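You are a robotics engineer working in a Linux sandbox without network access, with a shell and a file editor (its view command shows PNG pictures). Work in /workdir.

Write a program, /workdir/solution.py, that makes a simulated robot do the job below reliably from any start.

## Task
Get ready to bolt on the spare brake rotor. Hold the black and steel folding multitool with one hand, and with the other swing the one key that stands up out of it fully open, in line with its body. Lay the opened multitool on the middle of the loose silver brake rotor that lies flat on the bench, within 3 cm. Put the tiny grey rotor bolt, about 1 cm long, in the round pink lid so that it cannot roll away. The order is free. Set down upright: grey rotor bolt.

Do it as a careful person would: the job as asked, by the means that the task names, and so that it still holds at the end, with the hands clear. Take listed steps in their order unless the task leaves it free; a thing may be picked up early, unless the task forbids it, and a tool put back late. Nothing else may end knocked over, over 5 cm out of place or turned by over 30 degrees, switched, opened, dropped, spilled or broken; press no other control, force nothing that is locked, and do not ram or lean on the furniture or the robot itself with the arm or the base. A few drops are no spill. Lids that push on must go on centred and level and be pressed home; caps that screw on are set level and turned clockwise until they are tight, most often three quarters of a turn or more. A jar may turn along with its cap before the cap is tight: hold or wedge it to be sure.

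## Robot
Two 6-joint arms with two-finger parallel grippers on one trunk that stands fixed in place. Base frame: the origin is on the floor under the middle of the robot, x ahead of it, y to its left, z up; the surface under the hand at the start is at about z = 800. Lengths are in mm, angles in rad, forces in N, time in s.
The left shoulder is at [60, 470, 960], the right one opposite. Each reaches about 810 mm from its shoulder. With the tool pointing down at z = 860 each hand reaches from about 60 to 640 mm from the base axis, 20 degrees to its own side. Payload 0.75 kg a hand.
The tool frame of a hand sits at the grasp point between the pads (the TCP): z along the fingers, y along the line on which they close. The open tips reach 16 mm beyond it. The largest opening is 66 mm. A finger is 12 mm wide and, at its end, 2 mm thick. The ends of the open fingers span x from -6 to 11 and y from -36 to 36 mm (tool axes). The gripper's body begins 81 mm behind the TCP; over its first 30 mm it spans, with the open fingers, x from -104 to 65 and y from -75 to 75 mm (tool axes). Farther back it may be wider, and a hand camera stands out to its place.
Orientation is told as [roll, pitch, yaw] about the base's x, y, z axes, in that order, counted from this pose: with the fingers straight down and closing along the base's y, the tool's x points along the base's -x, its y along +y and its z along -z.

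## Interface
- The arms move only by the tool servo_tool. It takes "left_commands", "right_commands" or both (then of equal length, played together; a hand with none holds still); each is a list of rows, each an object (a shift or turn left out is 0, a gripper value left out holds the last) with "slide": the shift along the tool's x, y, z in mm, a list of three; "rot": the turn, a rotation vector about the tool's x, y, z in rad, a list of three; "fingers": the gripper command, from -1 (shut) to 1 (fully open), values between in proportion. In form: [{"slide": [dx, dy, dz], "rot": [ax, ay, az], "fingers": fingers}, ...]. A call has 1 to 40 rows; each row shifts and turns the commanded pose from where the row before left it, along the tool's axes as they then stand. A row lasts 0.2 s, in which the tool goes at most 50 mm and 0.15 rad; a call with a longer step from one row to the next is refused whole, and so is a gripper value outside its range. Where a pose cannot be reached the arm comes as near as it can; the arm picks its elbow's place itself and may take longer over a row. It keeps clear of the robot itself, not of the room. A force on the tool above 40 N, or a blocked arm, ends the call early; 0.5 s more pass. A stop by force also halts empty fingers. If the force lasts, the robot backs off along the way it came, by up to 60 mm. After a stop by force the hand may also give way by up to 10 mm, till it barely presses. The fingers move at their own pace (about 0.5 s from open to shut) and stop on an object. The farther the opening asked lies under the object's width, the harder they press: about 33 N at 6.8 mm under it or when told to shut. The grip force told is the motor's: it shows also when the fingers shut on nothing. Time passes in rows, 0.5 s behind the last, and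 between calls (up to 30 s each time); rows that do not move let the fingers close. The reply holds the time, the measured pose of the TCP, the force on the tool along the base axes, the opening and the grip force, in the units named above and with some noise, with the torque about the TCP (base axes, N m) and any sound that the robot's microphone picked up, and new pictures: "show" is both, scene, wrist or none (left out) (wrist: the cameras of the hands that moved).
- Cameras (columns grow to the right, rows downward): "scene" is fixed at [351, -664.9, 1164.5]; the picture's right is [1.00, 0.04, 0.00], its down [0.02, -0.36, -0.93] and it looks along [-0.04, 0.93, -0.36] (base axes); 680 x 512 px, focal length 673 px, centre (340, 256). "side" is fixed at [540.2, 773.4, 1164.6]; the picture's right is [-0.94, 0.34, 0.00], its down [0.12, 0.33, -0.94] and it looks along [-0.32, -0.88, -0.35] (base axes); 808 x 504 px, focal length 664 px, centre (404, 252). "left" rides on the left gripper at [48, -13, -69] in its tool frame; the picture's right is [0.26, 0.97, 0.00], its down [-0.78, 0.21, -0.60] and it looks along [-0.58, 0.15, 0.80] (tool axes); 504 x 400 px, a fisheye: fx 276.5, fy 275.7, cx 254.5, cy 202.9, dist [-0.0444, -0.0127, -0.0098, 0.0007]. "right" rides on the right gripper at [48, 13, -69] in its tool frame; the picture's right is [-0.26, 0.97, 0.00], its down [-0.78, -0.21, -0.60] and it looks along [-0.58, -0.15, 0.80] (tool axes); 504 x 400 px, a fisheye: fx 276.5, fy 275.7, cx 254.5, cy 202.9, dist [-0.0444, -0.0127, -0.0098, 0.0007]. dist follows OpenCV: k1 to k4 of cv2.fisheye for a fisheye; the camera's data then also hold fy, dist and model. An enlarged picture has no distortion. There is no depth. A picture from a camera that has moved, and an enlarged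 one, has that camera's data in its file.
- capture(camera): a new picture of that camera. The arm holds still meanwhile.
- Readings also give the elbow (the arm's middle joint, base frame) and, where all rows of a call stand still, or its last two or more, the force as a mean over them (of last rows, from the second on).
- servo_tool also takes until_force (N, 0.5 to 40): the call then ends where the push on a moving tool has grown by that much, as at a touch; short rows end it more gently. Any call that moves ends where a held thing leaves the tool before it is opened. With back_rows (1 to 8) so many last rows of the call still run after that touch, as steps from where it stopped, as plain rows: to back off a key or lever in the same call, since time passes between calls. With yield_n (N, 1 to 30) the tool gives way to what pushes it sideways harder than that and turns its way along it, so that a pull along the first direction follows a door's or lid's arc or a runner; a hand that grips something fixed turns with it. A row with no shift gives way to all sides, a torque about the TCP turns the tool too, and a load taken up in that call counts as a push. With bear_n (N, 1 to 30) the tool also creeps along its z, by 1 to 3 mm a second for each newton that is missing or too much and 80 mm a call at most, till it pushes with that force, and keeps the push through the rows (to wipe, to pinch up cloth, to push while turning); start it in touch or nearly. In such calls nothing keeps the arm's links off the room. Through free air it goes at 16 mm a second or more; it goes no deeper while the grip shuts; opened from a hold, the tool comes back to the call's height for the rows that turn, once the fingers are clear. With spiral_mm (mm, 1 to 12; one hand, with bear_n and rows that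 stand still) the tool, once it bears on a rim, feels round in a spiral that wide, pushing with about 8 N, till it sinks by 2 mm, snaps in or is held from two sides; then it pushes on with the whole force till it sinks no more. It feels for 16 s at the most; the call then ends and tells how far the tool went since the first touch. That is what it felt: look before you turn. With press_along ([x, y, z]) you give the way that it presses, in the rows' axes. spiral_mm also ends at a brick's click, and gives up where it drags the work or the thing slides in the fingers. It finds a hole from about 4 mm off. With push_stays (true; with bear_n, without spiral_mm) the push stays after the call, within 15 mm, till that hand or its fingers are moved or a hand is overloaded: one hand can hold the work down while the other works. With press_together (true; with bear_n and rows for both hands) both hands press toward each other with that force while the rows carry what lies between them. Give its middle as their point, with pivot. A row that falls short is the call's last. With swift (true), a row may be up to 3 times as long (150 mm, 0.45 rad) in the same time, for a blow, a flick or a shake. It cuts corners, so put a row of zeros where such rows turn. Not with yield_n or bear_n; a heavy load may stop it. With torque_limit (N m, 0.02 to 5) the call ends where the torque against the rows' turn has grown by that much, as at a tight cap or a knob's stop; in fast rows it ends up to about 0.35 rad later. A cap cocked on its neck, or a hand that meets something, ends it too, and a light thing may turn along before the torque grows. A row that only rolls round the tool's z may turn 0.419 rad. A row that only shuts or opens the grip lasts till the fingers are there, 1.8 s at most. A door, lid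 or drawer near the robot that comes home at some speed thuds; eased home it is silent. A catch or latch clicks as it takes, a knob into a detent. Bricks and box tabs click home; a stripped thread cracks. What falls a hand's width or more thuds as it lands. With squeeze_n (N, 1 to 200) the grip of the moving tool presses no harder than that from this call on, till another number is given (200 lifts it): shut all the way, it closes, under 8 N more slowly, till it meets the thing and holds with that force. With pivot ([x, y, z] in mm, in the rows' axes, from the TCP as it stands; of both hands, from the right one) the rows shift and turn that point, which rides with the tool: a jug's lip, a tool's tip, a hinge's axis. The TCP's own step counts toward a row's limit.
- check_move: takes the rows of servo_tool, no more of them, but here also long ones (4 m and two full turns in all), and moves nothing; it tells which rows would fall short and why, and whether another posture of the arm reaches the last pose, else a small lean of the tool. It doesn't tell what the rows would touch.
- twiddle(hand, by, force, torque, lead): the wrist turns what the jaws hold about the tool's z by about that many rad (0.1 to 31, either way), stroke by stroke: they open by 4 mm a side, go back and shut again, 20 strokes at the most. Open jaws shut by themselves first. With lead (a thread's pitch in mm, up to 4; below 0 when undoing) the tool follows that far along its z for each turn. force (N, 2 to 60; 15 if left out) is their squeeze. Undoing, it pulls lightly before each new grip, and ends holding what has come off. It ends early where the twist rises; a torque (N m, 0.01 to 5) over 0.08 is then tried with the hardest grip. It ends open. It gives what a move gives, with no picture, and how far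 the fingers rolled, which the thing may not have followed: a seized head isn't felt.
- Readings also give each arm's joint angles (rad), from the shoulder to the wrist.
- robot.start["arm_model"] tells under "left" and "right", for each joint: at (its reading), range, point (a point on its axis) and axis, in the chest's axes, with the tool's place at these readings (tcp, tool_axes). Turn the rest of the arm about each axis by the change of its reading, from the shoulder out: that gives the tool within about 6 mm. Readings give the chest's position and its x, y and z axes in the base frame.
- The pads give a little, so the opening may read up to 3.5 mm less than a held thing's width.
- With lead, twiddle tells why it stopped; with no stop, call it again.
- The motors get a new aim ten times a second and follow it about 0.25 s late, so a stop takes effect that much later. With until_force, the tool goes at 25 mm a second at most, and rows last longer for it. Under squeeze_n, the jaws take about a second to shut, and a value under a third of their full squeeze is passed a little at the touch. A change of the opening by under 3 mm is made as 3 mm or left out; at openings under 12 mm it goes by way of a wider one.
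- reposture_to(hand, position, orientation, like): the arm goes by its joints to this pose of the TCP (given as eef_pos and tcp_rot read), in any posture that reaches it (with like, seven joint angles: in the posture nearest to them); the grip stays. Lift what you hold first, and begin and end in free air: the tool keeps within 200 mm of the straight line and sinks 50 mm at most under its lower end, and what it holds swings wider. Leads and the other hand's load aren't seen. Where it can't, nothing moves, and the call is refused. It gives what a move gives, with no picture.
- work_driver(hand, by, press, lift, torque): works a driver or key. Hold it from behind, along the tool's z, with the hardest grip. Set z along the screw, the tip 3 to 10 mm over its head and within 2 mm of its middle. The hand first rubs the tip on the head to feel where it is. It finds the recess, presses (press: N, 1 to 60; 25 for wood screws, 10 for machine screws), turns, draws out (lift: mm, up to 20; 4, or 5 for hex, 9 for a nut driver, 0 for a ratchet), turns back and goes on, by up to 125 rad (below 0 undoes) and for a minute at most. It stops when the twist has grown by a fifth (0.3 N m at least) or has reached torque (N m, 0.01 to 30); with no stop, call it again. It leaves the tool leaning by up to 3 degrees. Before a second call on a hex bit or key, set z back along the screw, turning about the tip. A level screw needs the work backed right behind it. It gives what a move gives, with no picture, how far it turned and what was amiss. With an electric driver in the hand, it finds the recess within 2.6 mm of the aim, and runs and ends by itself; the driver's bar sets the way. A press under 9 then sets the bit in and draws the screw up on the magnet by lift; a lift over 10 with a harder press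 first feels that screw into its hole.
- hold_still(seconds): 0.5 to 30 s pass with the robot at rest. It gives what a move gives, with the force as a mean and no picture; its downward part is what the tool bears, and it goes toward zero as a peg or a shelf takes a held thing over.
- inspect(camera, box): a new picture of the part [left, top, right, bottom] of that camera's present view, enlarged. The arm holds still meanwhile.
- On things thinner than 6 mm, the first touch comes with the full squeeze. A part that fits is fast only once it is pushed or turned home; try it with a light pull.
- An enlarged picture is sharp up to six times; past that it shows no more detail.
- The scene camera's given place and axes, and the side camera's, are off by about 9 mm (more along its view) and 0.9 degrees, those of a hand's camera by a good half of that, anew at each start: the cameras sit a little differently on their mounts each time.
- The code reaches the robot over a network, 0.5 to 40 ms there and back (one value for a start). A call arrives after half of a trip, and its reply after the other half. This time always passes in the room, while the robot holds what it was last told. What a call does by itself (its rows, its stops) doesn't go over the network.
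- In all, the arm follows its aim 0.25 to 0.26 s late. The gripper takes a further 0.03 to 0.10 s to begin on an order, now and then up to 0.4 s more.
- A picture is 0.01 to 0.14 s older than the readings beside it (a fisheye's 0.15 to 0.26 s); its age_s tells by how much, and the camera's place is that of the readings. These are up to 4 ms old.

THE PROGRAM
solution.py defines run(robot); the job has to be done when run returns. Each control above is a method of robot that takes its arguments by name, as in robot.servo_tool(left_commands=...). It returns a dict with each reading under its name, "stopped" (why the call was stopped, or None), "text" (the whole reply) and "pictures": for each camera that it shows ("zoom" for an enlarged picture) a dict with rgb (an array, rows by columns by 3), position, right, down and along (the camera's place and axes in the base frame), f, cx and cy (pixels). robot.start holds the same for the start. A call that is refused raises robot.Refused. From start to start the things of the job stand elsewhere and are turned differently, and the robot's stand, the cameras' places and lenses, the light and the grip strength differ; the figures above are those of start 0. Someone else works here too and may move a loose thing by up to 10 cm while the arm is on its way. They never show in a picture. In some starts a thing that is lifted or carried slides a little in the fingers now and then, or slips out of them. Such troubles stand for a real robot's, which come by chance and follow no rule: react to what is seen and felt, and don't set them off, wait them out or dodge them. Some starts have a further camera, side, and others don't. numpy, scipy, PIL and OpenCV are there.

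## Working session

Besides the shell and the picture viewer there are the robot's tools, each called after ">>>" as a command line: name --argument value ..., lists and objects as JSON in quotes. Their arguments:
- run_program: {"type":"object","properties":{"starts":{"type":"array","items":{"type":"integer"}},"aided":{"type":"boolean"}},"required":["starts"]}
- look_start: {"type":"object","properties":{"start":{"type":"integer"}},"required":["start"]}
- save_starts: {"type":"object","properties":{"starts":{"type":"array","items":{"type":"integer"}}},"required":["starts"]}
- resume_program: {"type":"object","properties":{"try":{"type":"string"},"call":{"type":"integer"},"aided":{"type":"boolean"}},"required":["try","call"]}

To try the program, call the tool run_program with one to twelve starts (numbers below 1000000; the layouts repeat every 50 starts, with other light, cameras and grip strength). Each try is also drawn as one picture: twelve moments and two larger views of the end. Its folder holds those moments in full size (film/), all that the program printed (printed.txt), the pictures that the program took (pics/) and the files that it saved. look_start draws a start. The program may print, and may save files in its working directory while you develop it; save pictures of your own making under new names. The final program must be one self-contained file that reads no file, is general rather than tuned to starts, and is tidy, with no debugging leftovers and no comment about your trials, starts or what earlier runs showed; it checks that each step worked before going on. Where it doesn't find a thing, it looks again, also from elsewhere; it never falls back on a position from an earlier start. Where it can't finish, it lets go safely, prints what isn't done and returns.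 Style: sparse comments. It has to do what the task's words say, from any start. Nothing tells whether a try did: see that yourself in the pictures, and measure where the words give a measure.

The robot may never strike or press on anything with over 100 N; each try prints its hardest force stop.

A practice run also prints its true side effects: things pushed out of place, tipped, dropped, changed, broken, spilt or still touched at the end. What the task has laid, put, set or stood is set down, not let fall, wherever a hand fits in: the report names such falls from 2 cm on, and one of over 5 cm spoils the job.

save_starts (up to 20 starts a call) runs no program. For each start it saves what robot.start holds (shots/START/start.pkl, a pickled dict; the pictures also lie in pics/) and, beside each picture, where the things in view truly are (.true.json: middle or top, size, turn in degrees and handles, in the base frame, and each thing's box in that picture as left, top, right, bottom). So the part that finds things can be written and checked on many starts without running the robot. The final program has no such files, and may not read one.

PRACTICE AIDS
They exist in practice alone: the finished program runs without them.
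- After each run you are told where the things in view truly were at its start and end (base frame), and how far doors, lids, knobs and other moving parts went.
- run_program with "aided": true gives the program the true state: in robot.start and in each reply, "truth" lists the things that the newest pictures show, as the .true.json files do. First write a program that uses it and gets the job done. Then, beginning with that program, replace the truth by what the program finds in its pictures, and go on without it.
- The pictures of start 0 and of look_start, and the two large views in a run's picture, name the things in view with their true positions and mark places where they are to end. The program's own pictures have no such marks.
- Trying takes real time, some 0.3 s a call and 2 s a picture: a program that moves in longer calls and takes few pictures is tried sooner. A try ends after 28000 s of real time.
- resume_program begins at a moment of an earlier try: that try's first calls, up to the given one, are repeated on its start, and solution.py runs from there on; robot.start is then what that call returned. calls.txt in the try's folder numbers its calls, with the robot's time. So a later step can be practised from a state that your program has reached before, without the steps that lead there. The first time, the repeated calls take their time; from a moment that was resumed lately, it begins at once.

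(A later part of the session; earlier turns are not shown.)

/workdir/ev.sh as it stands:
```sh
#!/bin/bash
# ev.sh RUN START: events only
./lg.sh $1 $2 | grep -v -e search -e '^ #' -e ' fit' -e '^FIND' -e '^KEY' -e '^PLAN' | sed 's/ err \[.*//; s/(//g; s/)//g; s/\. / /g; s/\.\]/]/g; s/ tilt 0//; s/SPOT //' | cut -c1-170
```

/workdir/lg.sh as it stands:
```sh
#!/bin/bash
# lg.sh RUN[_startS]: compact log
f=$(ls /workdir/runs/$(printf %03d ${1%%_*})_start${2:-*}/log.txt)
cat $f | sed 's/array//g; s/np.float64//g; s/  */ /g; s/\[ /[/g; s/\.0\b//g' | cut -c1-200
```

```bash
cd /workdir; grep -H -e TROUBLE -e MOVED runs/028_start*/log.txt | cut -c1-200; cat runs/028_start*/printed.txt | head; ./ev.sh 28 26 | head -150
```

```text
runs/028_start17/log.txt:MOVED spare bolt [315.0, -41.0, 813.0] [314.0, -41.0, 809.0] 1
runs/028_start17/log.txt:MOVED spare bolt [314.0, -41.0, 809.0] [315.0, -39.0, 807.0] 1
runs/028_start17/log.txt:MOVED pink tub lid [326.0, -22.0, 806.0] [320.0, -18.0, 806.0] 0
runs/028_start17/log.txt:MOVED spare bolt [310.0, -36.0, 815.0] [308.0, -36.0, 811.0] 2
runs/028_start17/log.txt:MOVED spare bolt [308.0, -36.0, 811.0] [309.0, -37.0, 807.0] 2
runs/028_start17/log.txt:MOVED spare bolt [309.0, -37.0, 807.0] [311.0, -35.0, 807.0] 1
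runs/028_start18/log.txt:MOVED spare bolt [295.0, -255.0, 815.0] [295.0, -254.0, 810.0] 1
runs/028_start18/log.txt:MOVED spare bolt [295.0, -254.0, 810.0] [296.0, -255.0, 807.0] 1
runs/028_start19/log.txt:MOVED spare bolt [321.0, -222.0, 815.0] [322.0, -222.0, 812.0] 0
runs/028_start19/log.txt:MOVED spare bolt [322.0, -222.0, 812.0] [323.0, -221.0, 807.0] 0
runs/028_start20/log.txt:MOVED spare bolt [347.0, -181.0, 824.0] [347.0, -181.0, 812.0] 1
runs/028_start20/log.txt:MOVED spare bolt [347.0, -181.0, 812.0] [348.0, -180.0, 809.0] 1
runs/028_start20/log.txt:MOVED spare bolt [348.0, -180.0, 809.0] [349.0, -178.0, 807.0] 1
runs/028_start22/log.txt:MOVED spare bolt [328.0, -205.0, 814.0] [328.0, -204.0, 811.0] 1
runs/028_start22/log.txt:MOVED spare bolt [328.0, -204.0, 811.0] [328.0, -205.0, 808.0] 1
runs/028_start23/log.txt:MOVED spare bolt [308.0, -72.0, 816.0] [307.0, -72.0, 811.0] 1
runs/028_start23/log.txt:MOVED spare bolt [307.0, -72.0, 811.0] [306.0, -75.0, 807.0] 0
runs/028_start23/log.txt:MOVED spare bolt [306.0, -75.0, 807.0] [308.0, -73.0, 808.0] 0
runs/028_start25/log.txt:MOVED spare bolt [301.0, -91.0, 814.0] [300.0, -92.0, 811.0] 1
runs/028_start25/log.txt:MOVED spare bolt [300.0, -92.0, 811.0] [301.0, -92.0, 807.0] 1
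runs/028_start26/log.txt:MOVED spare bolt [501.0, -241.0, 805.0] [599.0, -241.0, 803.0] 74
runs/028_start26/log.txt:TROUBLE the bolt is no longer where it was
runs/028_start26/log.txt:MOVED spare bolt [320.0, -82.0, 813.0] [320.0, -82.0, 810.0] 5
runs/028_start26/log.txt:MOVED spare bolt [320.0, -82.0, 810.0] [320.0, -81.0, 807.0] 5
runs/028_start26/log.txt:TROUBLE the left arm stopped in row 7 (left hand): the held thing left the tool; the commanded pose is now the measured one
runs/028_start26/log.txt:TROUBLE the left arm stopped in row 5 (left hand): the held thing left the tool; the commanded pose is now the measured one
runs/028_start27/log.txt:MOVED spare bolt [323.0, -63.0, 826.0] [326.0, -64.0, 812.0] 0
runs/028_start27/log.txt:MOVED spare bolt [326.0, -64.0, 812.0] [325.0, -64.0, 808.0] 0
runs/028_start29/log.txt:MOVED spare bolt [366.0, -64.0, 813.0] [363.0, -65.0, 810.0] 0
runs/028_start29/log.txt:MOVED spare bolt [363.0, -65.0, 810.0] [365.0, -62.0, 812.0] 1
runs/028_start29/log.txt:MOVED spare bolt [365.0, -62.0, 812.0] [365.0, -64.0, 809.0] 0
runs/028_start29/log.txt:TROUBLE the left arm stopped in row 9 (left hand): the held thing left the tool; the commanded pose is now the measured one
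runs/028_start31/log.txt:MOVED spare bolt [319.0, -49.0, 826.0] [319.0, -52.0, 811.0] 1
runs/028_start31/log.txt:MOVED spare bolt [317.0, -52.0, 813.0] [318.0, -51.0, 810.0] 1
runs/028_start31/log.txt:MOVED spare bolt [318.0, -51.0, 810.0] [318.0, -51.0, 807.0] 1
runs/028_start33/log.txt:MOVED spare bolt [446.0, -181.0, 805.0] [399.0, -251.0, 803.0] 74
runs/028_start33/log.txt:TROUBLE the bolt is no longer where it was
runs/028_start33/log.txt:MOVED spare bolt [317.0, -41.0, 814.0] [317.0, -42.0, 810.0] 0
runs/028_start33/log.txt:MOVED spare bolt [317.0, -42.0, 810.0] [317.0, -41.0, 807.0] 0
BOLT_STEP #2 t2
 TIPS right [0.94, 0.94, 0.94, 0.93, 0.94, 0.94, 0.93, 0.93, 0.94] [44.2 11.8 -81.8]
 right pink lid [323.8, -42.8, 800 ], -2, 0 true [330, -56, 806] yaw 100
 right pink lid [323.7, -43.5, 800 ], -1, 0 true [330, -56, 806] yaw 100
 right pink lid [320.4, -48.4, 800 ], -1, 0 true [330, -56, 806] yaw 100
 right pink lid [316.5, -48.6, 800 ], 0, 0 true [330, -56, 806] yaw 100
 right pink lid [316.9, -48.6, 800 ], 0, 0 true [330, -56, 806] yaw 100
 right bolt [494.8, -227.9, 808.6], 6, 0 true [501, -241, 805] yaw -91
 -> plan_bolt [0.51, 0.26]
 right bolt [493.4, -230.3, 808.6], 7, 0 true [501, -241, 805] yaw -91
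 -> plan_bolt [0.51, 0.26]
 right bolt [493.3, -231 , 808.6], 5, 0 true [501, -241, 805] yaw -91
MOVED spare bolt [501, -241, 805] [599, -241, 803] 74
 right bolt None true [599, -241, 803] yaw -82 tilt 74
TROUBLE the bolt is no longer where it was
RECOVER #28 t44
BOLT_STEP #34 t55
 right pink lid [318.5, -46.9, 800 ], 0, 0 true [330, -56, 806] yaw 100
 right bolt None true [599, -241, 803] yaw -82 tilt 74
 right bolt [588.2, -225.5, 804.7], -177, 74 true [599, -241, 803] yaw -82 tilt 74
 right bolt [588.2, -225.5, 804.7], -177, 74 true [599, -241, 803] yaw -82 tilt 74
 -> plan_bolt [-3.1, -0.52]
 right bolt [586.8, -229.6, 804.7], -178, 74 true [599, -241, 803] yaw -82 tilt 74
 -> plan_bolt [-3.1, -0.52]
 right bolt [587.4, -230 , 804.7], -178, 74 true [599, -241, 803] yaw -82 tilt 74
 right bolt [587.6, -229.6, 804.7], -178, 74 true [599, -241, 803] yaw -82 tilt 74
FEEL_FLOOR #52 t78 [590.3 -229.5 802.4] 800
 right bolt [588.1, -229.7, 804.7], -175, 74 true [599, -241, 803] yaw -82 tilt 74
TAKE #65 t92 right bolt [588.1 -229.7 804.7] 
CARRY #66 t94 right [306.9 -65.6 808.1]
 HELD v27 [0.77] change [2.6 -0.3 -3.1] [3.8 -2.2 0.1] [-1.4 -0.4 2.1] at [307.3 -63.1 826.2] 107 3.6 true [318, -70, 828] yaw -146 tilt 4
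 right pink lid [318.1, -51.3, 800 ], 0, 0 true [330, -56, 806] yaw 100
CARRY #71 t102 right [307.3 -72.4 811.2]
 HELD v30 [0.65] change [0.5 -0.1 -0.2] [0.1 0.5 0.7] [-1.4 -0.4 2.1] at [306.5 -70.4 831.6] 119 0.1 true [318, -77, 833] yaw -134 tilt 5
 right pink lid [321 , -55.8, 800 ], 0, 0 true [330, -56, 806] yaw 100
PUT_DOWN #75 t104 right [310 -76.8 811.2]
MOVED spare bolt [320, -82, 813] [320, -82, 810] 5
MOVED spare bolt [320, -82, 810] [320, -81, 807] 5
 -> bolt_step None
BOLT_STEP #85 t117
 right pink lid [317.6, -47 , 800 ], 0, 0 true [330, -55, 806] yaw 100
 right bolt [308.1, -71.4, 810.6], 4, 0 true [321, -81, 807] yaw -135
 -> bolt_step True
MULTITOOL_STEP #91 t125
 right multitool [520 , -24.7, 807 ], -89, 0 true [531, -40, 807] yaw -90 key 70
 right multitool [519.3, -29.2, 807 ], -88, 0 true [531, -40, 807] yaw -90 key 70
 key v40 70 clarity 0.86 body yaw -88 true [531, -40, 807] yaw -90 key 70
 TIPS left [0.86, 0.86, 0.86, 0.86, 0.86, 0.86, 0.86, 0.86, 0.86] [43.6 -13.4 -91.9]
 left brake rotor [497.5, 139.8, 800 ], 0, 0 true [495, 142, 801] yaw -89
 left brake rotor [497.7, 139.1, 800 ], 0, 0 true [495, 142, 801] yaw -89
 left brake rotor [495.5, 137.3, 800 ], 0, 0 true [495, 142, 801] yaw -89
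 left brake rotor [495.7, 138.1, 800 ], 0, 0 true [495, 142, 801] yaw -89
 left pink lid [328.6, -59.5, 800 ], 0, 0 true [330, -55, 806] yaw 100
 left brake rotor [485 , 150.8, 800 ], 0, 0 true [495, 142, 801] yaw -89
 left multitool [521.4, -29.5, 807 ], -90, 0 true [531, -40, 807] yaw -90 key 70
 left multitool [521.3, -29.6, 807 ], -90, 0 true [531, -40, 807] yaw -90 key 70
 left multitool [521.5, -29.4, 807 ], -90, 0 true [531, -40, 807] yaw -90 key 70
TAKE #124 t189 left multitool [521.5 -29.4 807 ] 
SWING_KEY #125 t191
 right multitool [519.7, -30.6, 807 ], -88, 0 true [532, -41, 807] yaw -90 key 70
 key v54 71 clarity 0.58 body yaw -88 true [532, -41, 807] yaw -90 key 70
 right multitool [518.9, -29.7, 807 ], -88, 0 true [532, -40, 807] yaw -90 key 70
STROKE #134 t206 [518.9 -29.7 807 ] key_cross 1.24 2.27 0.21
 STEP behind [3.7 -2.1 2.6] push [0.1 -5 0.6] true [526, -45, 807] yaw -91 key 71.9 Fl [-1 -2 10]
 STEP behind [0.4 1.3 -0.6] push [-0.8 -8.9 0 ] true [524, -47, 807] yaw -91 key 91.7 Fl [-1 -3 10]
 STEP behind [2 -1.1 -1.9] push [-1.4 -8.7 -2.2] true [522, -49, 807] yaw -92 key 96 Fl [-2 -3 10]
 STEP behind [-0.1 1.8 -2.2] push [-1.6 -9.4 -5.3] true [521, -49, 807] yaw -92 key 114.3 Fl [-3 -6 9]
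 STEP behind [0.2 0.9 -1.5] push [-1.9 -7.3 -7.9] true [521, -49, 807] yaw -92 key 125.2 Fl [-3 -5 9]
 right multitool [514 , -39.2, 807 ], -90, 0 true [525, -50, 814] yaw -92 tilt 1 key 126.6
 key v58 127 clarity 0.93 body yaw -90 true [525, -50, 814] yaw -92 tilt 1 key 126.6
 right multitool [510.4, -35.8, 807 ], -90, 0 true [523, -46, 807] yaw -92 key 126.6
 right multitool [510.3, -36.6, 807 ], -90, 0 true [523, -46, 807] yaw -92 key 126.6
STROKE #157 t236 [510.3 -36.6 807 ] key_fork 2.22 3.25 0.16
 STEP behind [4.7 -3.3 -5.4] push [-0 -3.5 -3.6] true [522, -47, 807] yaw -92 key 126.7 Fl [-9 6 9]
 STEP behind [3.5 -1.9 -1 ] push [2.1 -4.3 -7 ] true [522, -47, 807] yaw -92 key 142.6 Fl [-9 6 7]
 STEP behind [-1 -3.4 -4.8] push [3.9 -4 -8.4] true [522, -47, 807] yaw -92 key 145.3 Fl [-6 4 8]
 STEP behind [-0.7 0 0.2] push [3.4 -4 -11.6] true [522, -47, 807] yaw -92 key 165.3 Fl [-6 4 8]
 STEP behind [-0.5 0.2 -0.7] push [3 -2.2 -11.9] true [522, -47, 807] yaw -92 key 173.1 Fl [-5 2 8]
 STEP behind [-0.8 -0.2 -2.4] push [2.8 -0.1 -12.5] true [522, -47, 807] yaw -92 key 180 Fl [-5 3 9]
 STEP behind [-3.8 0.5 -2.6] push [2.4 1 -13.6] true [522, -47, 807] yaw -93 key 180 Fl [-4 4 9]
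 STEP behind [-2.5 1.8 -2.8] push [0.4 1.2 -15 ] true [521, -47, 807] yaw -93 key 180 Fl [-3 4 8]
 right multitool [504.9, -37.9, 807 ], -91, 0 true [522, -47, 808] yaw -93 key 180
 key v64 181 clarity 1.00 body yaw -91 true [522, -47, 808] yaw -93 key 180
 HELD v65 [0.7, 0.7, 0.69, 0.5, 0.53] change [0.6 0.1 0.9] [-1.3 -1.3 -0.4] [-16.7 -0 13.2] at [512.9 -36.1 807 ] -93 2.1 true [522, -47, 808] yaw -93 key 180
CARRY #177 t268 left [488.2 177.8 807.3]
 TEXT ['stopped in row 7 left hand: the held thing left the tool; the commanded pose is now the measured one']
TROUBLE the left arm stopped in row 7 left hand: the held thing left the tool; the commanded pose is now the measured one
RECOVER #180 t274
MULTITOOL_STEP #186 t285
 left multitool None true [494, -24, 807] yaw -93 key 172
 left multitool [488 , -21.9, 807 ], -94, 0 true [494, -24, 807] yaw -93 key 172
 left multitool [483.5, -17 , 807 ], -93, 0 true [494, -24, 807] yaw -93 key 172
 key v74 173 clarity 0.98 body yaw -93 true [494, -24, 807] yaw -93 key 172
 left brake rotor [488.2, 150 , 800 ], 0, 0 true [495, 142, 801] yaw -89
 left multitool [483.3, -14.2, 807 ], -93, 0 true [494, -24, 807] yaw -93 key 172
 left multitool [484.8, -14.1, 807 ], -92, 0 true [494, -24, 807] yaw -93 key 172
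 left multitool [484.5, -13.5, 807 ], -92, 0 true [494, -24, 807] yaw -93 key 172
TAKE #210 t323 left multitool [484.5 -13.5 807 ] 
SWING_KEY #211 t325
 right multitool [477.4, -16.4, 807 ], -90, 0 true [494, -24, 808] yaw -92 key 172
 key v82 173 clarity 1.00 body yaw -90 true [494, -24, 808] yaw -92 key 172
 right multitool [481.8, -13.5, 807 ], -91, 0 true [494, -23, 807] yaw -92 key 172
 right multitool [480.7, -14.4, 807 ], -91, 0 true [494, -23, 807] yaw -92 key 172
STROKE #225 t346 [480.7 -14.4 807 ] key_fork 3.02 3.25 0.16
 STEP behind [0.1 -1.2 -4.3] push [0 0.2 -5 ] true [494, -23, 807] yaw -92 key 177.9 Fl [8 -6 8]
 STEP behind [-0.3 -1.3 -5.6] push [0.1 0.1 -7.2] true [494, -23, 807] yaw -92 key 180 Fl [6 -5 8]
 STEP behind [-0.2 -1.1 -5.6] push [-0.1 -0.5 -10 ] true [494, -23, 807] yaw -92 key 180 Fl [5 -4 8]
 right multitool [477.3, -14.4, 807 ], -90, 0 true [493, -22, 807] yaw -92 key 180
 key v88 180 clarity 0.96 body yaw -90 true [493, -22, 807] yaw -92 key 180
 HELD v89 [0.67, 0.66, 0.66, 0.23, 0.38] change [0.1 0.6 -0.7] [-0.5 -0 0.6] [-18 0 13.7] at [483.5 -12 807.6] -92 0.3 true [493, -22, 807] yaw -92 key 180
CARRY #240 t370 left [491.5 178.3 806.9]
 TEXT ['stopped in row 5 left hand: the held thing left the tool; the commanded pose is now the measured one']
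TROUBLE the left arm stopped in row 5 left hand: the held thing left the tool; the commanded pose is now the measured one
RECOVER #244 t376
MULTITOOL_STEP #251 t389
 left multitool [486 , -4.2, 807 ], -95, 0 true [495, -12, 807] yaw -94 key 171.3
 left multitool [484 , -2.6, 807 ], -95, 0 true [495, -12, 807] yaw -94 key 171.3
 key v94 171 clarity 0.98 body yaw -95 true [495, -12, 807] yaw -94 key 171.3
 left brake rotor [487 , 151.3, 800 ], 0, 0 true [495, 142, 801] yaw -89
 left multitool [485.6, -1.7, 807 ], -94, 0 true [495, -12, 807] yaw -94 key 171.3
 left multitool [485.4, -1.2, 807 ], -94, 0 true [495, -12, 807] yaw -94 key 171.3
 left multitool [485.4, -1.1, 807 ], -94, 0 true [495, -12, 807] yaw -94 key 171.3
TAKE #271 t425 left multitool [485.4 -1.1 807 ] 
SWING_KEY #272 t427
 right multitool [480.9, -3 , 807 ], -93, 0 true [496, -12, 807] yaw -95 key 171.4
 key v102 172 clarity 1.00 body yaw -93 true [496, -12, 807] yaw -95 key 171.4
 right multitool [483.9, 0.4, 807 ], -94, 0 true [495, -11, 807] yaw -95 key 171.4
 right multitool [482.9, -0.8, 807 ], -94, 0 true [495, -10, 807] yaw -95 key 171.4
STROKE #286 t448 [482.9 -0.8 807 ] key_fork 3 3.25 0.16
 STEP behind [-0.6 -0.2 -5.2] push [0 0.1 -5 ] true [495, -10, 807] yaw -95 key 175.5 Fl [8 -7 9]
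 STEP behind [-0.9 0.2 -5.6] push [-0.2 0.6 -7.6] true [495, -10, 807] yaw -95 key 180 Fl [7 -6 8]
 STEP behind [-0.6 0.3 -5.6] push [-0.7 0.8 -10.4] true [495, -10, 807] yaw -95 key 180 Fl [-4 2 8]
 right multitool [480 , -1.3, 807 ], -93, 0 true [495, -9, 807] yaw -95 key 180
 key v108 180 clarity 0.97 body yaw -93 true [495, -9, 807] yaw -95 key 180
 HELD v109 [0.69, 0.69, 0.67, 0.34, 0.35] change [0.6 0.1 0 ] [-1.1 0 -0.2] [-17.5 -0 12.7] at [485.5 2.4 806.9] -94 0.6 true [495, -9, 807] yaw -95 key 180
CARRY #301 t472 left [490.2 178.6 806.3]
 HELD v110 [0.59, 0.58, 0.3, 0.25, 0.27] change [0.8 0.2 -2.4] [0.3 3 -0.3] [-17.5 -0 12.7] at [486.4 156.8 827.2] -97 0.3 true [496, 145, 825] yaw -97 tilt 4 key 180
 left brake rotor [485.6, 152.9, 800 ], 0, 0 true [495, 142, 801] yaw -89
CARRY #306 t478 left [488.8 180.2 806.3]
 HELD v113 [0.6, 0.61, 0.32, 0.25, 0.27] change [0.7 0.2 0.3] [0.5 -3.8 -0.3] [-17.5 -0 12.7] at [486.7 159.1 826.3] -97 0.3 true [496, 148, 823] yaw -97 tilt 4 key 180
 left brake rotor [485.5, 152.4, 800 ], 0, 0 true [495, 142, 801] yaw -89
PUT_DOWN #310 t480 left [488.8 179.7 806.3]
 -> multitool_step None
MULTITOOL_STEP #317 t489
 left multitool [487.5, 155.4, 809 ], -97, 0 true [497, 147, 809] yaw -97 key 180
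 left multitool [486 , 156.8, 809 ], -98, 0 true [497, 147, 809] yaw -97 key 180
 key v120 180 clarity 0.82 body yaw -98 true [497, 147, 809] yaw -97 key 180
 left brake rotor [484.5, 151.8, 800 ], 0, 0 true [496, 142, 801] yaw -88
 -> multitool_step True
BOLT_STEP #327 t504
```

```bash
cd /workdir && ./lg.sh 28 17 | grep -v -e search -e ' fit' | sed 's/ err \[.*lag.*//' | sed -n 30,175p | cut -c1-150
```

```text
 #27 r t44 n7 at [490.8 -122.9 822.9] err [-0.9 -0.2 1.1] F [5 5 -3] w 26
 SPOT right bolt (([492.3, -122. , 808.6]), 9, 0) true [483, -126, 805] yaw -67 tilt 0
FEEL_FLOOR #29 t44 [494.4 -120.4 801.3] 800
 #30 r t46 n7 at [494.3 -122.1 806.5] err [1.3 -1.3 0.5] F [2 1 -2] w 26
 #31 r t47 n3 at [494.6 -120.8 806. ] err [-0.4 -0.5 -1.7] F [-7 -4 -3] w 26
 #32 r t48 n3 at [494.5 -121.2 803.3] err [0.3 -0.7 -0.6] F [10 9 0] w 26
 #33 r t49 n3 at [494.9 -121.6 803.3] err [-0.1 -1.3 -2.1] F [-11 -8 -1] w 26
 #34 r t50 n3 at [495.9 -120.6 802.6] err [-1.7 -1.1 -2.5] F [9 6 3] w 25.9
 #35 r t52 n3 at [495.9 -120.6 802.5] err [-2.1 -1.1 -3.8] F [10 9 5] w 26
 SPOT right bolt (([491.7, -122.7, 808.6]), 6, 0) true [483, -126, 805] yaw -67 tilt 0
 #38 r t53 n4 at [492.5 -123.4 803.9] err [1.7 -1. 0.1] F [5 3 -1] w 26
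 #39 r t54 n3 at [492.7 -122.6 804. ] err [1. -0.6 0.2] F [-1 -2 -2] w 26
 #40 r t55 n2 at [493.2 -122.2 804.1] err [0.4 -0.5 0.2] F [6 4 0] w 26
 #41 r t56 n2 at [493.2 -122.1 804.3] err [0.2 -0.5 0. ] F [-6 -7 -1] w 26
TAKE #41 t56 right bolt [491.7 -122.7 808.6] 
 #42 r t64 n7 at [493.4 -121.5 805.1] err [-0.5 -0.1 -0.6] F [2 0 0] w 8.5
CARRY #42 t64 right [322.4 -35.7 806.3]
 #43 r t66 n8 at [494.1 -121.5 824.6] err [-0.4 -0.4 0.9] F [2 2 -1] w 8.5
 #44 r t70 n17 at [322.3 -34.7 826.3] err [-1. 0.7 -0.8] F [4 6 0] w 8.5
 HELD v16 [0.78] change [0.4 0.2 -0. ] [2.6 -2.1 0.2] [0.5 0. -4.5] at [321.5 -36.1 830.6] 26 0.1 true [314, -38, 828] yaw -47 tilt 1
 SPOT right pink lid (([333.9, -19.6, 800. ]), 0, 0) true [326, -22, 806] yaw 174 tilt 0
CARRY #47 t70 right [323.3 -37. 806.3]
 #48 r t71 n4 at [323.6 -35.7 825.7] err [-1.3 0.4 -0.1] F [6 8 0] w 8.5
 HELD v19 [0.78] change [0.4 0.2 -0.1] [2.5 -2.1 0.2] [0.5 0. -4.5] at [322.7 -37.1 830. ] 26 0.2 true [315, -39, 827] yaw -47 tilt 1
 SPOT right pink lid (([334.1, -19.7, 800. ]), 0, 0) true [326, -22, 806] yaw 174 tilt 0
PUT_DOWN #51 t71 right [323.5 -37.1 806.3]
 #52 r t73 n7 at [323.3 -37.5 811.2] err [0.7 -0. 1. ] F [-3 -2 -3] w 8.5
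 #53 r t74 n3 at [322.9 -37.8 809.4] err [0.8 0.2 -0.3] F [-2 -2 -2] w 8.5
MOVED spare bolt [315, -41, 813] [314, -41, 809] 1
 #54 r t76 n3 at [323.2 -37.6 807.1] err [0.7 -0. 0.6] F [2 3 -2] w 8.5
 #55 r t77 n3 at [322.9 -37.9 806.8] err [0.8 0.1 -0.7] F [-6 -9 -2] w 8.5
MOVED spare bolt [314, -41, 809] [315, -39, 807] 1
 #56 r t78 n3 at [324.2 -36.1 806.1] err [-1.5 -0.1 -1. ] F [5 8 0] w 8.5
 #57 r t79 n3 at [324.1 -36.1 805.2] err [-1.6 -0. -1.5] F [0 3 -2] w 8.5
 #58 r t80 n3 at [325.4 -36. 804.5] err [-2.6 -1. -2.1] F [-3 -5 0] w 8.5
 #59 r t81 n3 at [324.7 -36.7 803.4] err [-1.8 -0.8 -2.7] F [-8 -12 -1] w 8.5
 #60 r t82 n3 at [325. -35.5 803. ] err [-3.2 -0.4 -3.5] F [1 1 2] w 8.5
MOVED pink tub lid [326, -22, 806] [320, -18, 806] 0
 #61 r t84 n4 at [325.4 -35.7 803.1] err [-3.3 -0.9 -3.5] F [1 1 1] w 24.5
 -> bolt_step None
BOLT_STEP #61 t84
FIND #61 t84 right pink lid
 #62 r t86 n8 at [313.2 -57.1 890.5] err [0.4 -0.7 -0.6] F [2 0 0] w 24.5
 #63 r t88 n8 at [286.8 -99. 964.1] err [2.3 -0.8 1.7] F [4 8 2] w 66
 SPOT right pink lid (([326.8, -15.6, 800. ]), 0, 0) true [319, -19, 806] yaw 174 tilt 0
FIND #64 t88 right bolt
 #65 r t90 n10 at [308.7 -60.8 986.9] err [0.2 0.7 0.9] F [-3 -4 -4] w 66
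 SPOT right bolt (([325.1, -37.6, 806.7]), -27, 74) true [316, -40, 805] yaw -82 tilt 74
PLAN_BOLT #67 t90 right [325.1 -37.6 806.7]
 -> plan_bolt [-0.47, -0.52]
 #68 r t96 n15 at [368.2 -58.1 890.5] err [-0.7 1. -1. ] F [8 8 0] w 26
 #69 r t97 n4 at [365.4 -55.7 886.4] err [0.4 1.9 -3.3] F [2 1 -1] w 26
 #70 r t98 n3 at [363.5 -57.2 883.6] err [-0.2 -0.3 -0.4] F [-5 -4 -2] w 26
 SPOT right bolt (([325.9, -37.6, 806.7]), -28, 74) true [316, -40, 805] yaw -82 tilt 74
PLAN_BOLT #72 t98 right [325.9 -37.6 806.7]
 -> plan_bolt [-0.48, -0.52]
 #73 r t100 n4 at [368.2 -58.8 890.5] err [-0.3 0.7 -0.7] F [-10 -8 -5] w 26
 #74 r t102 n7 at [347.3 -47.8 848.9] err [-0.7 0.8 -0.6] F [4 5 -2] w 26
 SPOT right bolt (([326. , -37.2, 806.7]), -28, 74) true [316, -40, 805] yaw -82 tilt 74
 #77 r t104 n7 at [332.8 -41.1 821.8] err [-0.5 -0.3 0.8] F [6 7 0] w 26
 SPOT right bolt (([326.1, -37. , 806.7]), -28, 74) true [316, -40, 805] yaw -82 tilt 74
FEEL_FLOOR #79 t104 [323.6 -35.8 804.4] 802
 #80 r t106 n7 at [324. -36.5 811.2] err [-0.2 -0.5 -1. ] F [2 2 -1] w 26
 #81 r t108 n3 at [323.5 -36.9 808. ] err [-0.1 -1.1 -0.8] F [-6 -7 -1] w 26
 #82 r t109 n3 at [323.4 -35.7 806.7] err [0.6 -0.1 -0.6] F [-7 -8 -2] w 26
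 #83 r t110 n3 at [323.2 -35.8 806.9] err [1.5 -0.2 -2. ] F [-4 -3 0] w 26
 #84 r t111 n3 at [323.7 -34.4 806.6] err [2.3 1.2 -2.9] F [5 4 1] w 26.2
 #85 r t112 n3 at [323.8 -34.2 806.7] err [3.1 1.5 -4.3] F [-8 -10 1] w 26
 SPOT right bolt (([326.8, -35.1, 806.7]), -28, 74) true [316, -38, 805] yaw -82 tilt 74
 #88 r t114 n4 at [325.2 -34.4 806.2] err [0. -0.1 -0.8] F [7 8 0] w 26
TAKE #88 t114 right bolt [326.8 -35.1 806.7] 
 #89 r t121 n7 at [325.2 -34.8 806.1] err [-0.2 -0.5 -0.9] F [4 4 1] w 8.4
CARRY #89 t121 right [315.7 -34.6 808.7]
 #90 r t124 n8 at [324.8 -35.5 824.3] err [-0.4 -0.8 0.7] F [12 12 -1] w 8.4
 #91 r t131 n34 at [314.9 -35.5 826.3] err [1.3 1.2 0.7] F [2 1 -3] w 8.4
 HELD v33 [0.66] change [2.9 -0.3 -0.9] [0.2 -4. -0.2] [-1.3 0. -1.4] at [314.9 -35.6 828.1] 119 0.6 true [305, -39, 826] yaw 98 tilt 2
 SPOT right pink lid (([330.3, -14.4, 800. ]), 0, 0) true [320, -18, 806] yaw 174 tilt 0
CARRY #94 t131 right [319.1 -33.2 808.7]
 #95 r t132 n4 at [317.8 -34.9 826.7] err [1.4 1.9 0.2] F [-7 -7 0] w 8.4
 HELD v36 [0.63] change [3.1 -0.3 -1. ] [0.1 -3.1 -0. ] [-1.3 0. -1.4] at [317.8 -35. 828.5] 119 0.5 true [308, -39, 826] yaw 98 tilt 2
 SPOT right pink lid (([330.5, -13.9, 800. ]), 0, 0) true [320, -18, 806] yaw 174 tilt 0
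PUT_DOWN #98 t132 right [319.3 -32.8 808.7]
 #99 r t134 n6 at [319.9 -32.4 815.5] err [-0.5 -0.7 -0.5] F [2 1 -1] w 8.4
MOVED spare bolt [310, -36, 815] [308, -36, 811] 2
 #100 r t136 n3 at [318.3 -32.7 811.6] err [-0.3 0.8 0.4] F [1 0 -1] w 8.4
 #101 r t137 n3 at [319.1 -33.2 810.1] err [0.3 0.4 -0.1] F [-4 -3 -1] w 8.4
MOVED spare bolt [308, -36, 811] [309, -37, 807] 2
 #102 r t138 n3 at [318.5 -33. 808.1] err [0.4 0.7 0.6] F [-1 -2 -1] w 8.4
 #103 r t139 n3 at [319.3 -32.8 808. ] err [-0.4 -0. -0.6] F [-1 -2 0] w 8.4
MOVED spare bolt [309, -37, 807] [311, -35, 807] 1
 #104 r t140 n3 at [320.7 -31.5 808. ] err [-1.9 -1.9 -1.3] F [1 2 0] w 8.4
 #105 r t141 n3 at [320.6 -31.3 807.7] err [-2.9 -1.9 -2. ] F [-1 -1 1] w 8.4
 #106 r t143 n4 at [320. -32.1 806.9] err [-1.9 -1. -1.7] F [-5 -4 0] w 24.4
 -> bolt_step None
BOLT_STEP #106 t143
FIND #106 t143 right pink lid
 #107 r t145 n9 at [359.8 -103.9 890.2] err [1.2 -0.9 -1.4] F [9 4 0] w 24.4
 #108 r t150 n23 at [283.5 -93.2 965.7] err [1.4 -0.1 0.4] F [0 1 -2] w 66
 SPOT right pink lid (([327. , -13.8, 800. ]), 0, 0) true [320, -18, 806] yaw 174 tilt 0
FIND #109 t150 right bolt
 #110 r t153 n10 at [306.4 -58. 989.7] err [1.5 -1.4 -2.1] F [-6 -11 -7] w 66
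 SPOT right bolt (([317. , -30.2, 810.6]), 7, 0) true [310, -35, 807] yaw 98 tilt 0
 -> bolt_step True
MULTITOOL_STEP #112 t153
FIND #112 t153 right multitool
 #113 r t155 n9 at [420.2 -92.8 968.6] err [-1.3 1.7 -1.4] F [3 5 2] w 66
 SPOT right multitool (([498.2, -26.1, 807. ]), -90, 0) true [490, -31, 807] yaw -90 tilt 0 key 70
 #116 r t160 n19 at [427.9 -58.1 887.5] err [2.6 -0.5 0.9] F [-3 -8 -4] w 66
 #117 r t162 n4 at [430.8 -56.6 886.3] err [1.4 0.9 0.3] F [-2 -3 -2] w 66
KEY #117 t162 right
 SPOT right multitool (([499.8, -28.6, 807. ]), -90, 0) true [490, -31, 807] yaw -90 tilt 0 key 70
 key v46 70 clarity 0.86 body yaw -90 true [490, -31, 807] yaw -90 tilt 0 key 70
 #121 r t168 n22 at [279.7 -409.9 1002. ] err [0.3 -0.9 -2. ] F [0 2 0] w 66
 #122 l t170 n10 at [315. 343. 964.3] err [2.4 0.5 1.5] F [0 1 -3] w 66
 TIPS left [1, 1, 1, 1, 1, 1, 1, 1, 1] [41.7 -14.5 -87.6]
FIND #123 t170 left brake rotor
 #124 l t172 n4 at [315. 342.2 966.1] err [1.2 -0.3 0.1] F [0 -1 -4] w 66
 SPOT left brake rotor (([422. , 293.4, 800. ]), -1, 0) true [408, 289, 801] yaw 122 tilt 0
 #126 l t177 n22 at [412. 386.5 936.9] err [0. 0.9 -0.8] F [1 1 -2] w 66
 SPOT left brake rotor (([419.5, 289.5, 800. ]), 0, 0) true [408, 289, 801] yaw 122 tilt 0
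 #128 l t182 n22 at [329. 334.5 930.4] err [1.5 -0.3 0.1] F [3 -4 0] w 66
 SPOT left brake rotor (([422.6, 290.8, 800. ]), 0, 0) true [408, 289, 801] yaw 122 tilt 0
 #130 l t187 n22 at [343.2 241.7 937.4] err [-0.5 -1.1 -1.2] F [-2 5 -2] w 66
 SPOT left brake rotor (([422.5, 290.1, 800. ]), 0, 0) true [408, 289, 801] yaw 122 tilt 0
FIND #131 t187 left pink lid
 #132 l t192 n22 at [282.2 66.4 966.3] err [0.9 -0.5 0. ] F [-1 2 -4] w 66
 SPOT left pink lid (([337.7, -19.1, 800. ]), 0, 0) true [320, -18, 806] yaw 174 tilt 0
FIND #133 t192 left brake rotor
 #134 l t196 n16 at [329.9 336.4 966.3] err [0.6 0.3 0.1] F [2 0 -2] w 66
 SPOT left brake rotor (([412.8, 295.1, 800. ]), 0, 0) true [408, 289, 801] yaw 122 tilt 0
 #136 l t200 n19 at [501.1 74.2 890.2] err [0.7 1.6 -0.9] F [-1 2 -2] w 58
 #137 l t202 n4 at [500.9 68. 884.5] err [-0.1 1.4 0.7] F [-1 0 -1] w 58
 SPOT left multitool (([494.6, -25.3, 807. ]), -90, 0) true [490, -31, 807] yaw -90 tilt 0 key 70
 #140 l t206 n11 at [493.7 27. 837.7] err [-0.5 -0.5 0. ] F [-4 2 -1] w 58
 SPOT left multitool (([494.3, -26. , 807. ]), -90, 0) true [490, -31, 807] yaw -90 tilt 0 key 70
 #142 l t208 n7 at [495.4 5.8 817.8] err [-1.9 1.3 -1.4] F [-10 6 -1] w 58
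 SPOT left multitool (([494.5, -26.7, 807. ]), -90, 0) true [490, -31, 807] yaw -90 tilt 0 key 70
 #144 l t211 n6 at [495.4 -5.5 807.5] err [-2.7 1.1 -1.6] F [-14 10 0] w 58
 #145 l t212 n3 at [493.8 -5.1 803.7] err [0.2 -0.6 0.9] F [5 -4 -1] w 58
 #146 l t213 n2 at [493.8 -5.3 803.9] err [-0. -0.5 0.8] F [-4 3 -1] w 58
TAKE #146 t213 left multitool [494.5 -26.7 807. ] 
 #147 l t215 n7 at [494.2 -5.8 804.1] err [-0.6 -0.1 1.1] F [-6 4 0] w 38.5
SWING_KEY #147 t215
 #148 r t220 n21 at [415.2 -82.7 889.1] err [1. 0.2 0.3] F [1 2 -2] w 40
 #149 r t222 n6 at [442.2 -78.3 864.7] err [1.3 1. -0.1] F [-1 2 0] w 40
KEY #149 t222 right
```

```bash
cd /workdir && cat t33.py t16.py; cat edlib.py; cat vw.py | head -40
```

```text
from t16 import *
from _dev import *
def lim(a,hands):
    o=[]
    for h in hands:
        t=a.tcp_for(h); q=a.joints(t); o.append((norm(t.p-a.links[2]*t.R[:,2]-a.shoulder),q[4],-q[4],abs(q[3]),abs(q[5])))
    return np.max(o,0)
def one(s):
    rng=np.random.default_rng(s); out=[]
    J=job(s); B=J.bench; a=J.right; b0=on_bench(truth(s)['spare bolt']['centre']); del B.known[BOLT]
    while len(out)<8:
        p=b0+rng.uniform(50,95)*heading(rng.uniform(0,7))
        if apart(p,B.known[LID].p)<112 or apart(p,B.known[ROTOR].p)<95 or apart(p,B.known[MULTITOOL].p)<55 or p[0]<240: continue
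        yaw=rng.uniform(-np.pi,np.pi)
        bolt=flat(p+BOLT_LYING*UP,yaw)@Pose(R=turn([0,rad(74),0])); L=np.zeros(5); sk=c4=0
        try:
            y,t=J.plan_bolt(a,bolt); grip=bolt_grip(bolt,y,t)
            c=B.cost(a,grip,26,[BOLT]); a.held=grip.inverse()@bolt; c2=min(c for c,_ in J.bolt_rests(a,a.held))
            high=lambda h:a.short_of(h,max(0,CRUISE-h.p[2])/-h.R[2,2])
            s90,s50,s20=(a.short_of(grip,d) for d in (90,50,20)); rest=J.bolt_goal(a,t); c4=B.cost(a,rest,26,[BOLT])
            B.troubles=0
            way=[B.view_point(a,BOLT,p),high(s90),s90,high(s50),s50,s20,grip,grip.moved(21*UP),rest.moved(21*UP),rest,high(rest),B.view_point(a,LID,B.known[LID].p)]
            L=lim(a,sum((a.path(u,v) for u,v in zip(way,way[1:])),[])); sk=np.degrees(wrap(2*(y-yaw))/2)
            if c2>1.2:
                b2=rest@a.held; b2=flat(on_bench(b2.p)+(BOLT_LYING+2)*UP,bearing(b2.R[:,2]))@Pose(R=turn([0,rad(74),0]))
                y2,t2=J.plan_bolt(a,b2); c2=10+min(c for c,_ in J.bolt_rests(a,bolt_grip(b2,y2,t2).inverse()@b2))
        except Trouble: y=t=c=c2=9
        out.append((s,*p[:2],np.degrees(yaw),np.degrees(y),np.degrees(t),c,c2,sk,apart(p,B.known[LID].p)-97.5,*L,c4))
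    return out
if __name__=='__main__':
    from multiprocessing import Pool
    R=np.array(sum(Pool(2).map(one,range(50)),[]))
    print(len(R),'no way',(R[:,6]==9).mean(),'hard grip',((R[:,6]>0.9)&(R[:,6]<9)).mean(),'two-stage',(R[:,7]>10).mean(),'3 stage',(R[:,7]>11.2).mean(),'skew',(abs(R[:,8])>1).mean())
    np.set_printoptions(precision=1,suppress=True)
    print(R[R[:,6]==9][:,[0,1,2,3,9]]); print('skews',R[abs(R[:,8])>1][:,8])
    np.set_printoptions(precision=2,suppress=True); print(np.percentile(R[R[:,6]<9][:,10:],[50,90,98,100],axis=0)); np.save('t33.npy',R)
from vlib import *
import sys
class R:
    Refused=ValueError
    def reposture_to(s,**k): raise ValueError
def job(s):
    r=R(); r.start=start(s); J=M.Job.__new__(M.Job)
    J.left,J.right=M.Arm(r,'left',M.ROTOR),M.Arm(r,'right',M.LID); J.left.other,J.right.other=J.right,J.left
    B=J.bench=M.Bench.__new__(M.Bench); B.known={}; T=truth(s)
    P=lambda n:np.array(T[n]['centre'],float)
    B.known[M.LID]=M.Pose(M.on_bench(P('pink tub lid') if 'pink tub lid' in T else P('pink lid')))
    B.known[M.ROTOR]=M.Pose(M.on_bench(P('slotted brake rotor')))
    B.known[M.MULTITOOL]=M.flat(M.on_bench(P('folding multitool'))+7*M.UP,-np.pi/2)
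    B.known[M.BOLT]=B.known[M.LID].moved([-15,-15,10])
    return J
def one(s):
    J=job(s); b=J.bench.known[M.MULTITOOL]; pls=J.work_places()
    rob=lambda b:max(J.work_cost(M.flat(b.p+d,b.yaw+y)) for d in ([10,0,0],[-10,0,0],[0,10,0],[0,-10,0]) for y in (-.07,.07))
    arm,grip,place=J.plan_shift(b,pls); pl=place; th=J.bench.cost(arm,M.body_grip(pl,grip[0],round(grip[1]/np.pi)*np.pi,grip[2]),50,[M.MULTITOOL]); fr=J.bench.cost(arm,M.body_grip(b,*grip),58,[M.MULTITOOL])
    return f'{s} lid {J.bench.known[M.LID].p[:2].astype(int)} mt {b.p[:2].astype(int)} cost {J.work_cost(b):.2f} -> {pl.p[:2].astype(int)} {np.degrees(pl.yaw):.0f} {J.work_cost(pl):.2f} best {pls[0][0]:.2f} rob {rob(pl):.2f} from {fr:.2f} there {th:.2f} {arm.name[0]} {np.round(grip,2)} {np.degrees(place.yaw):.0f}'
if __name__=='__main__':
    from multiprocessing import Pool
    import os
    print(os.cpu_count())
    for l in Pool().map(one,range(50)):
        if max(float(x) for x in __import__('re').findall(r'(?:rob|from|there) (\S+)',l))>0.7: print(l)
class Ed:
    def __init__(s,n): s.p=f'/workdir/src/{n}.py'; s.s=open(s.p).read()
    def __enter__(s): return s
    def __exit__(s,t,*a):
        if t is None: open(s.p,'w').write(s.s)
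    def rep(s,a,b):
        assert a in s.s, a
        s.s=s.s.replace(a,b)
    def between(s,a,b,new):
        i=s.s.index(a); j=s.s.index(b,i) if b else len(s.s)
        s.s=s.s[:i]+new+s.s[j:]
from vlib import *
vs=views(glob.glob(f'runs/{int(sys.argv[1]):03d}_start{sys.argv[2]}')[0]); ids=[int(a) for a in sys.argv[3:]]
ims=[show(vs[i]) for i in ids]
S=440
ims=[cv2.resize(i,None,fx=S/max(i.shape[:2]),fy=S/max(i.shape[:2]),interpolation=cv2.INTER_AREA if max(i.shape)>S else cv2.INTER_CUBIC) for i in ims]
mont(ims,'v/a.png',min(4,len(ids)) if len(ids) not in (5,6) else 3,1.0,ids)
```

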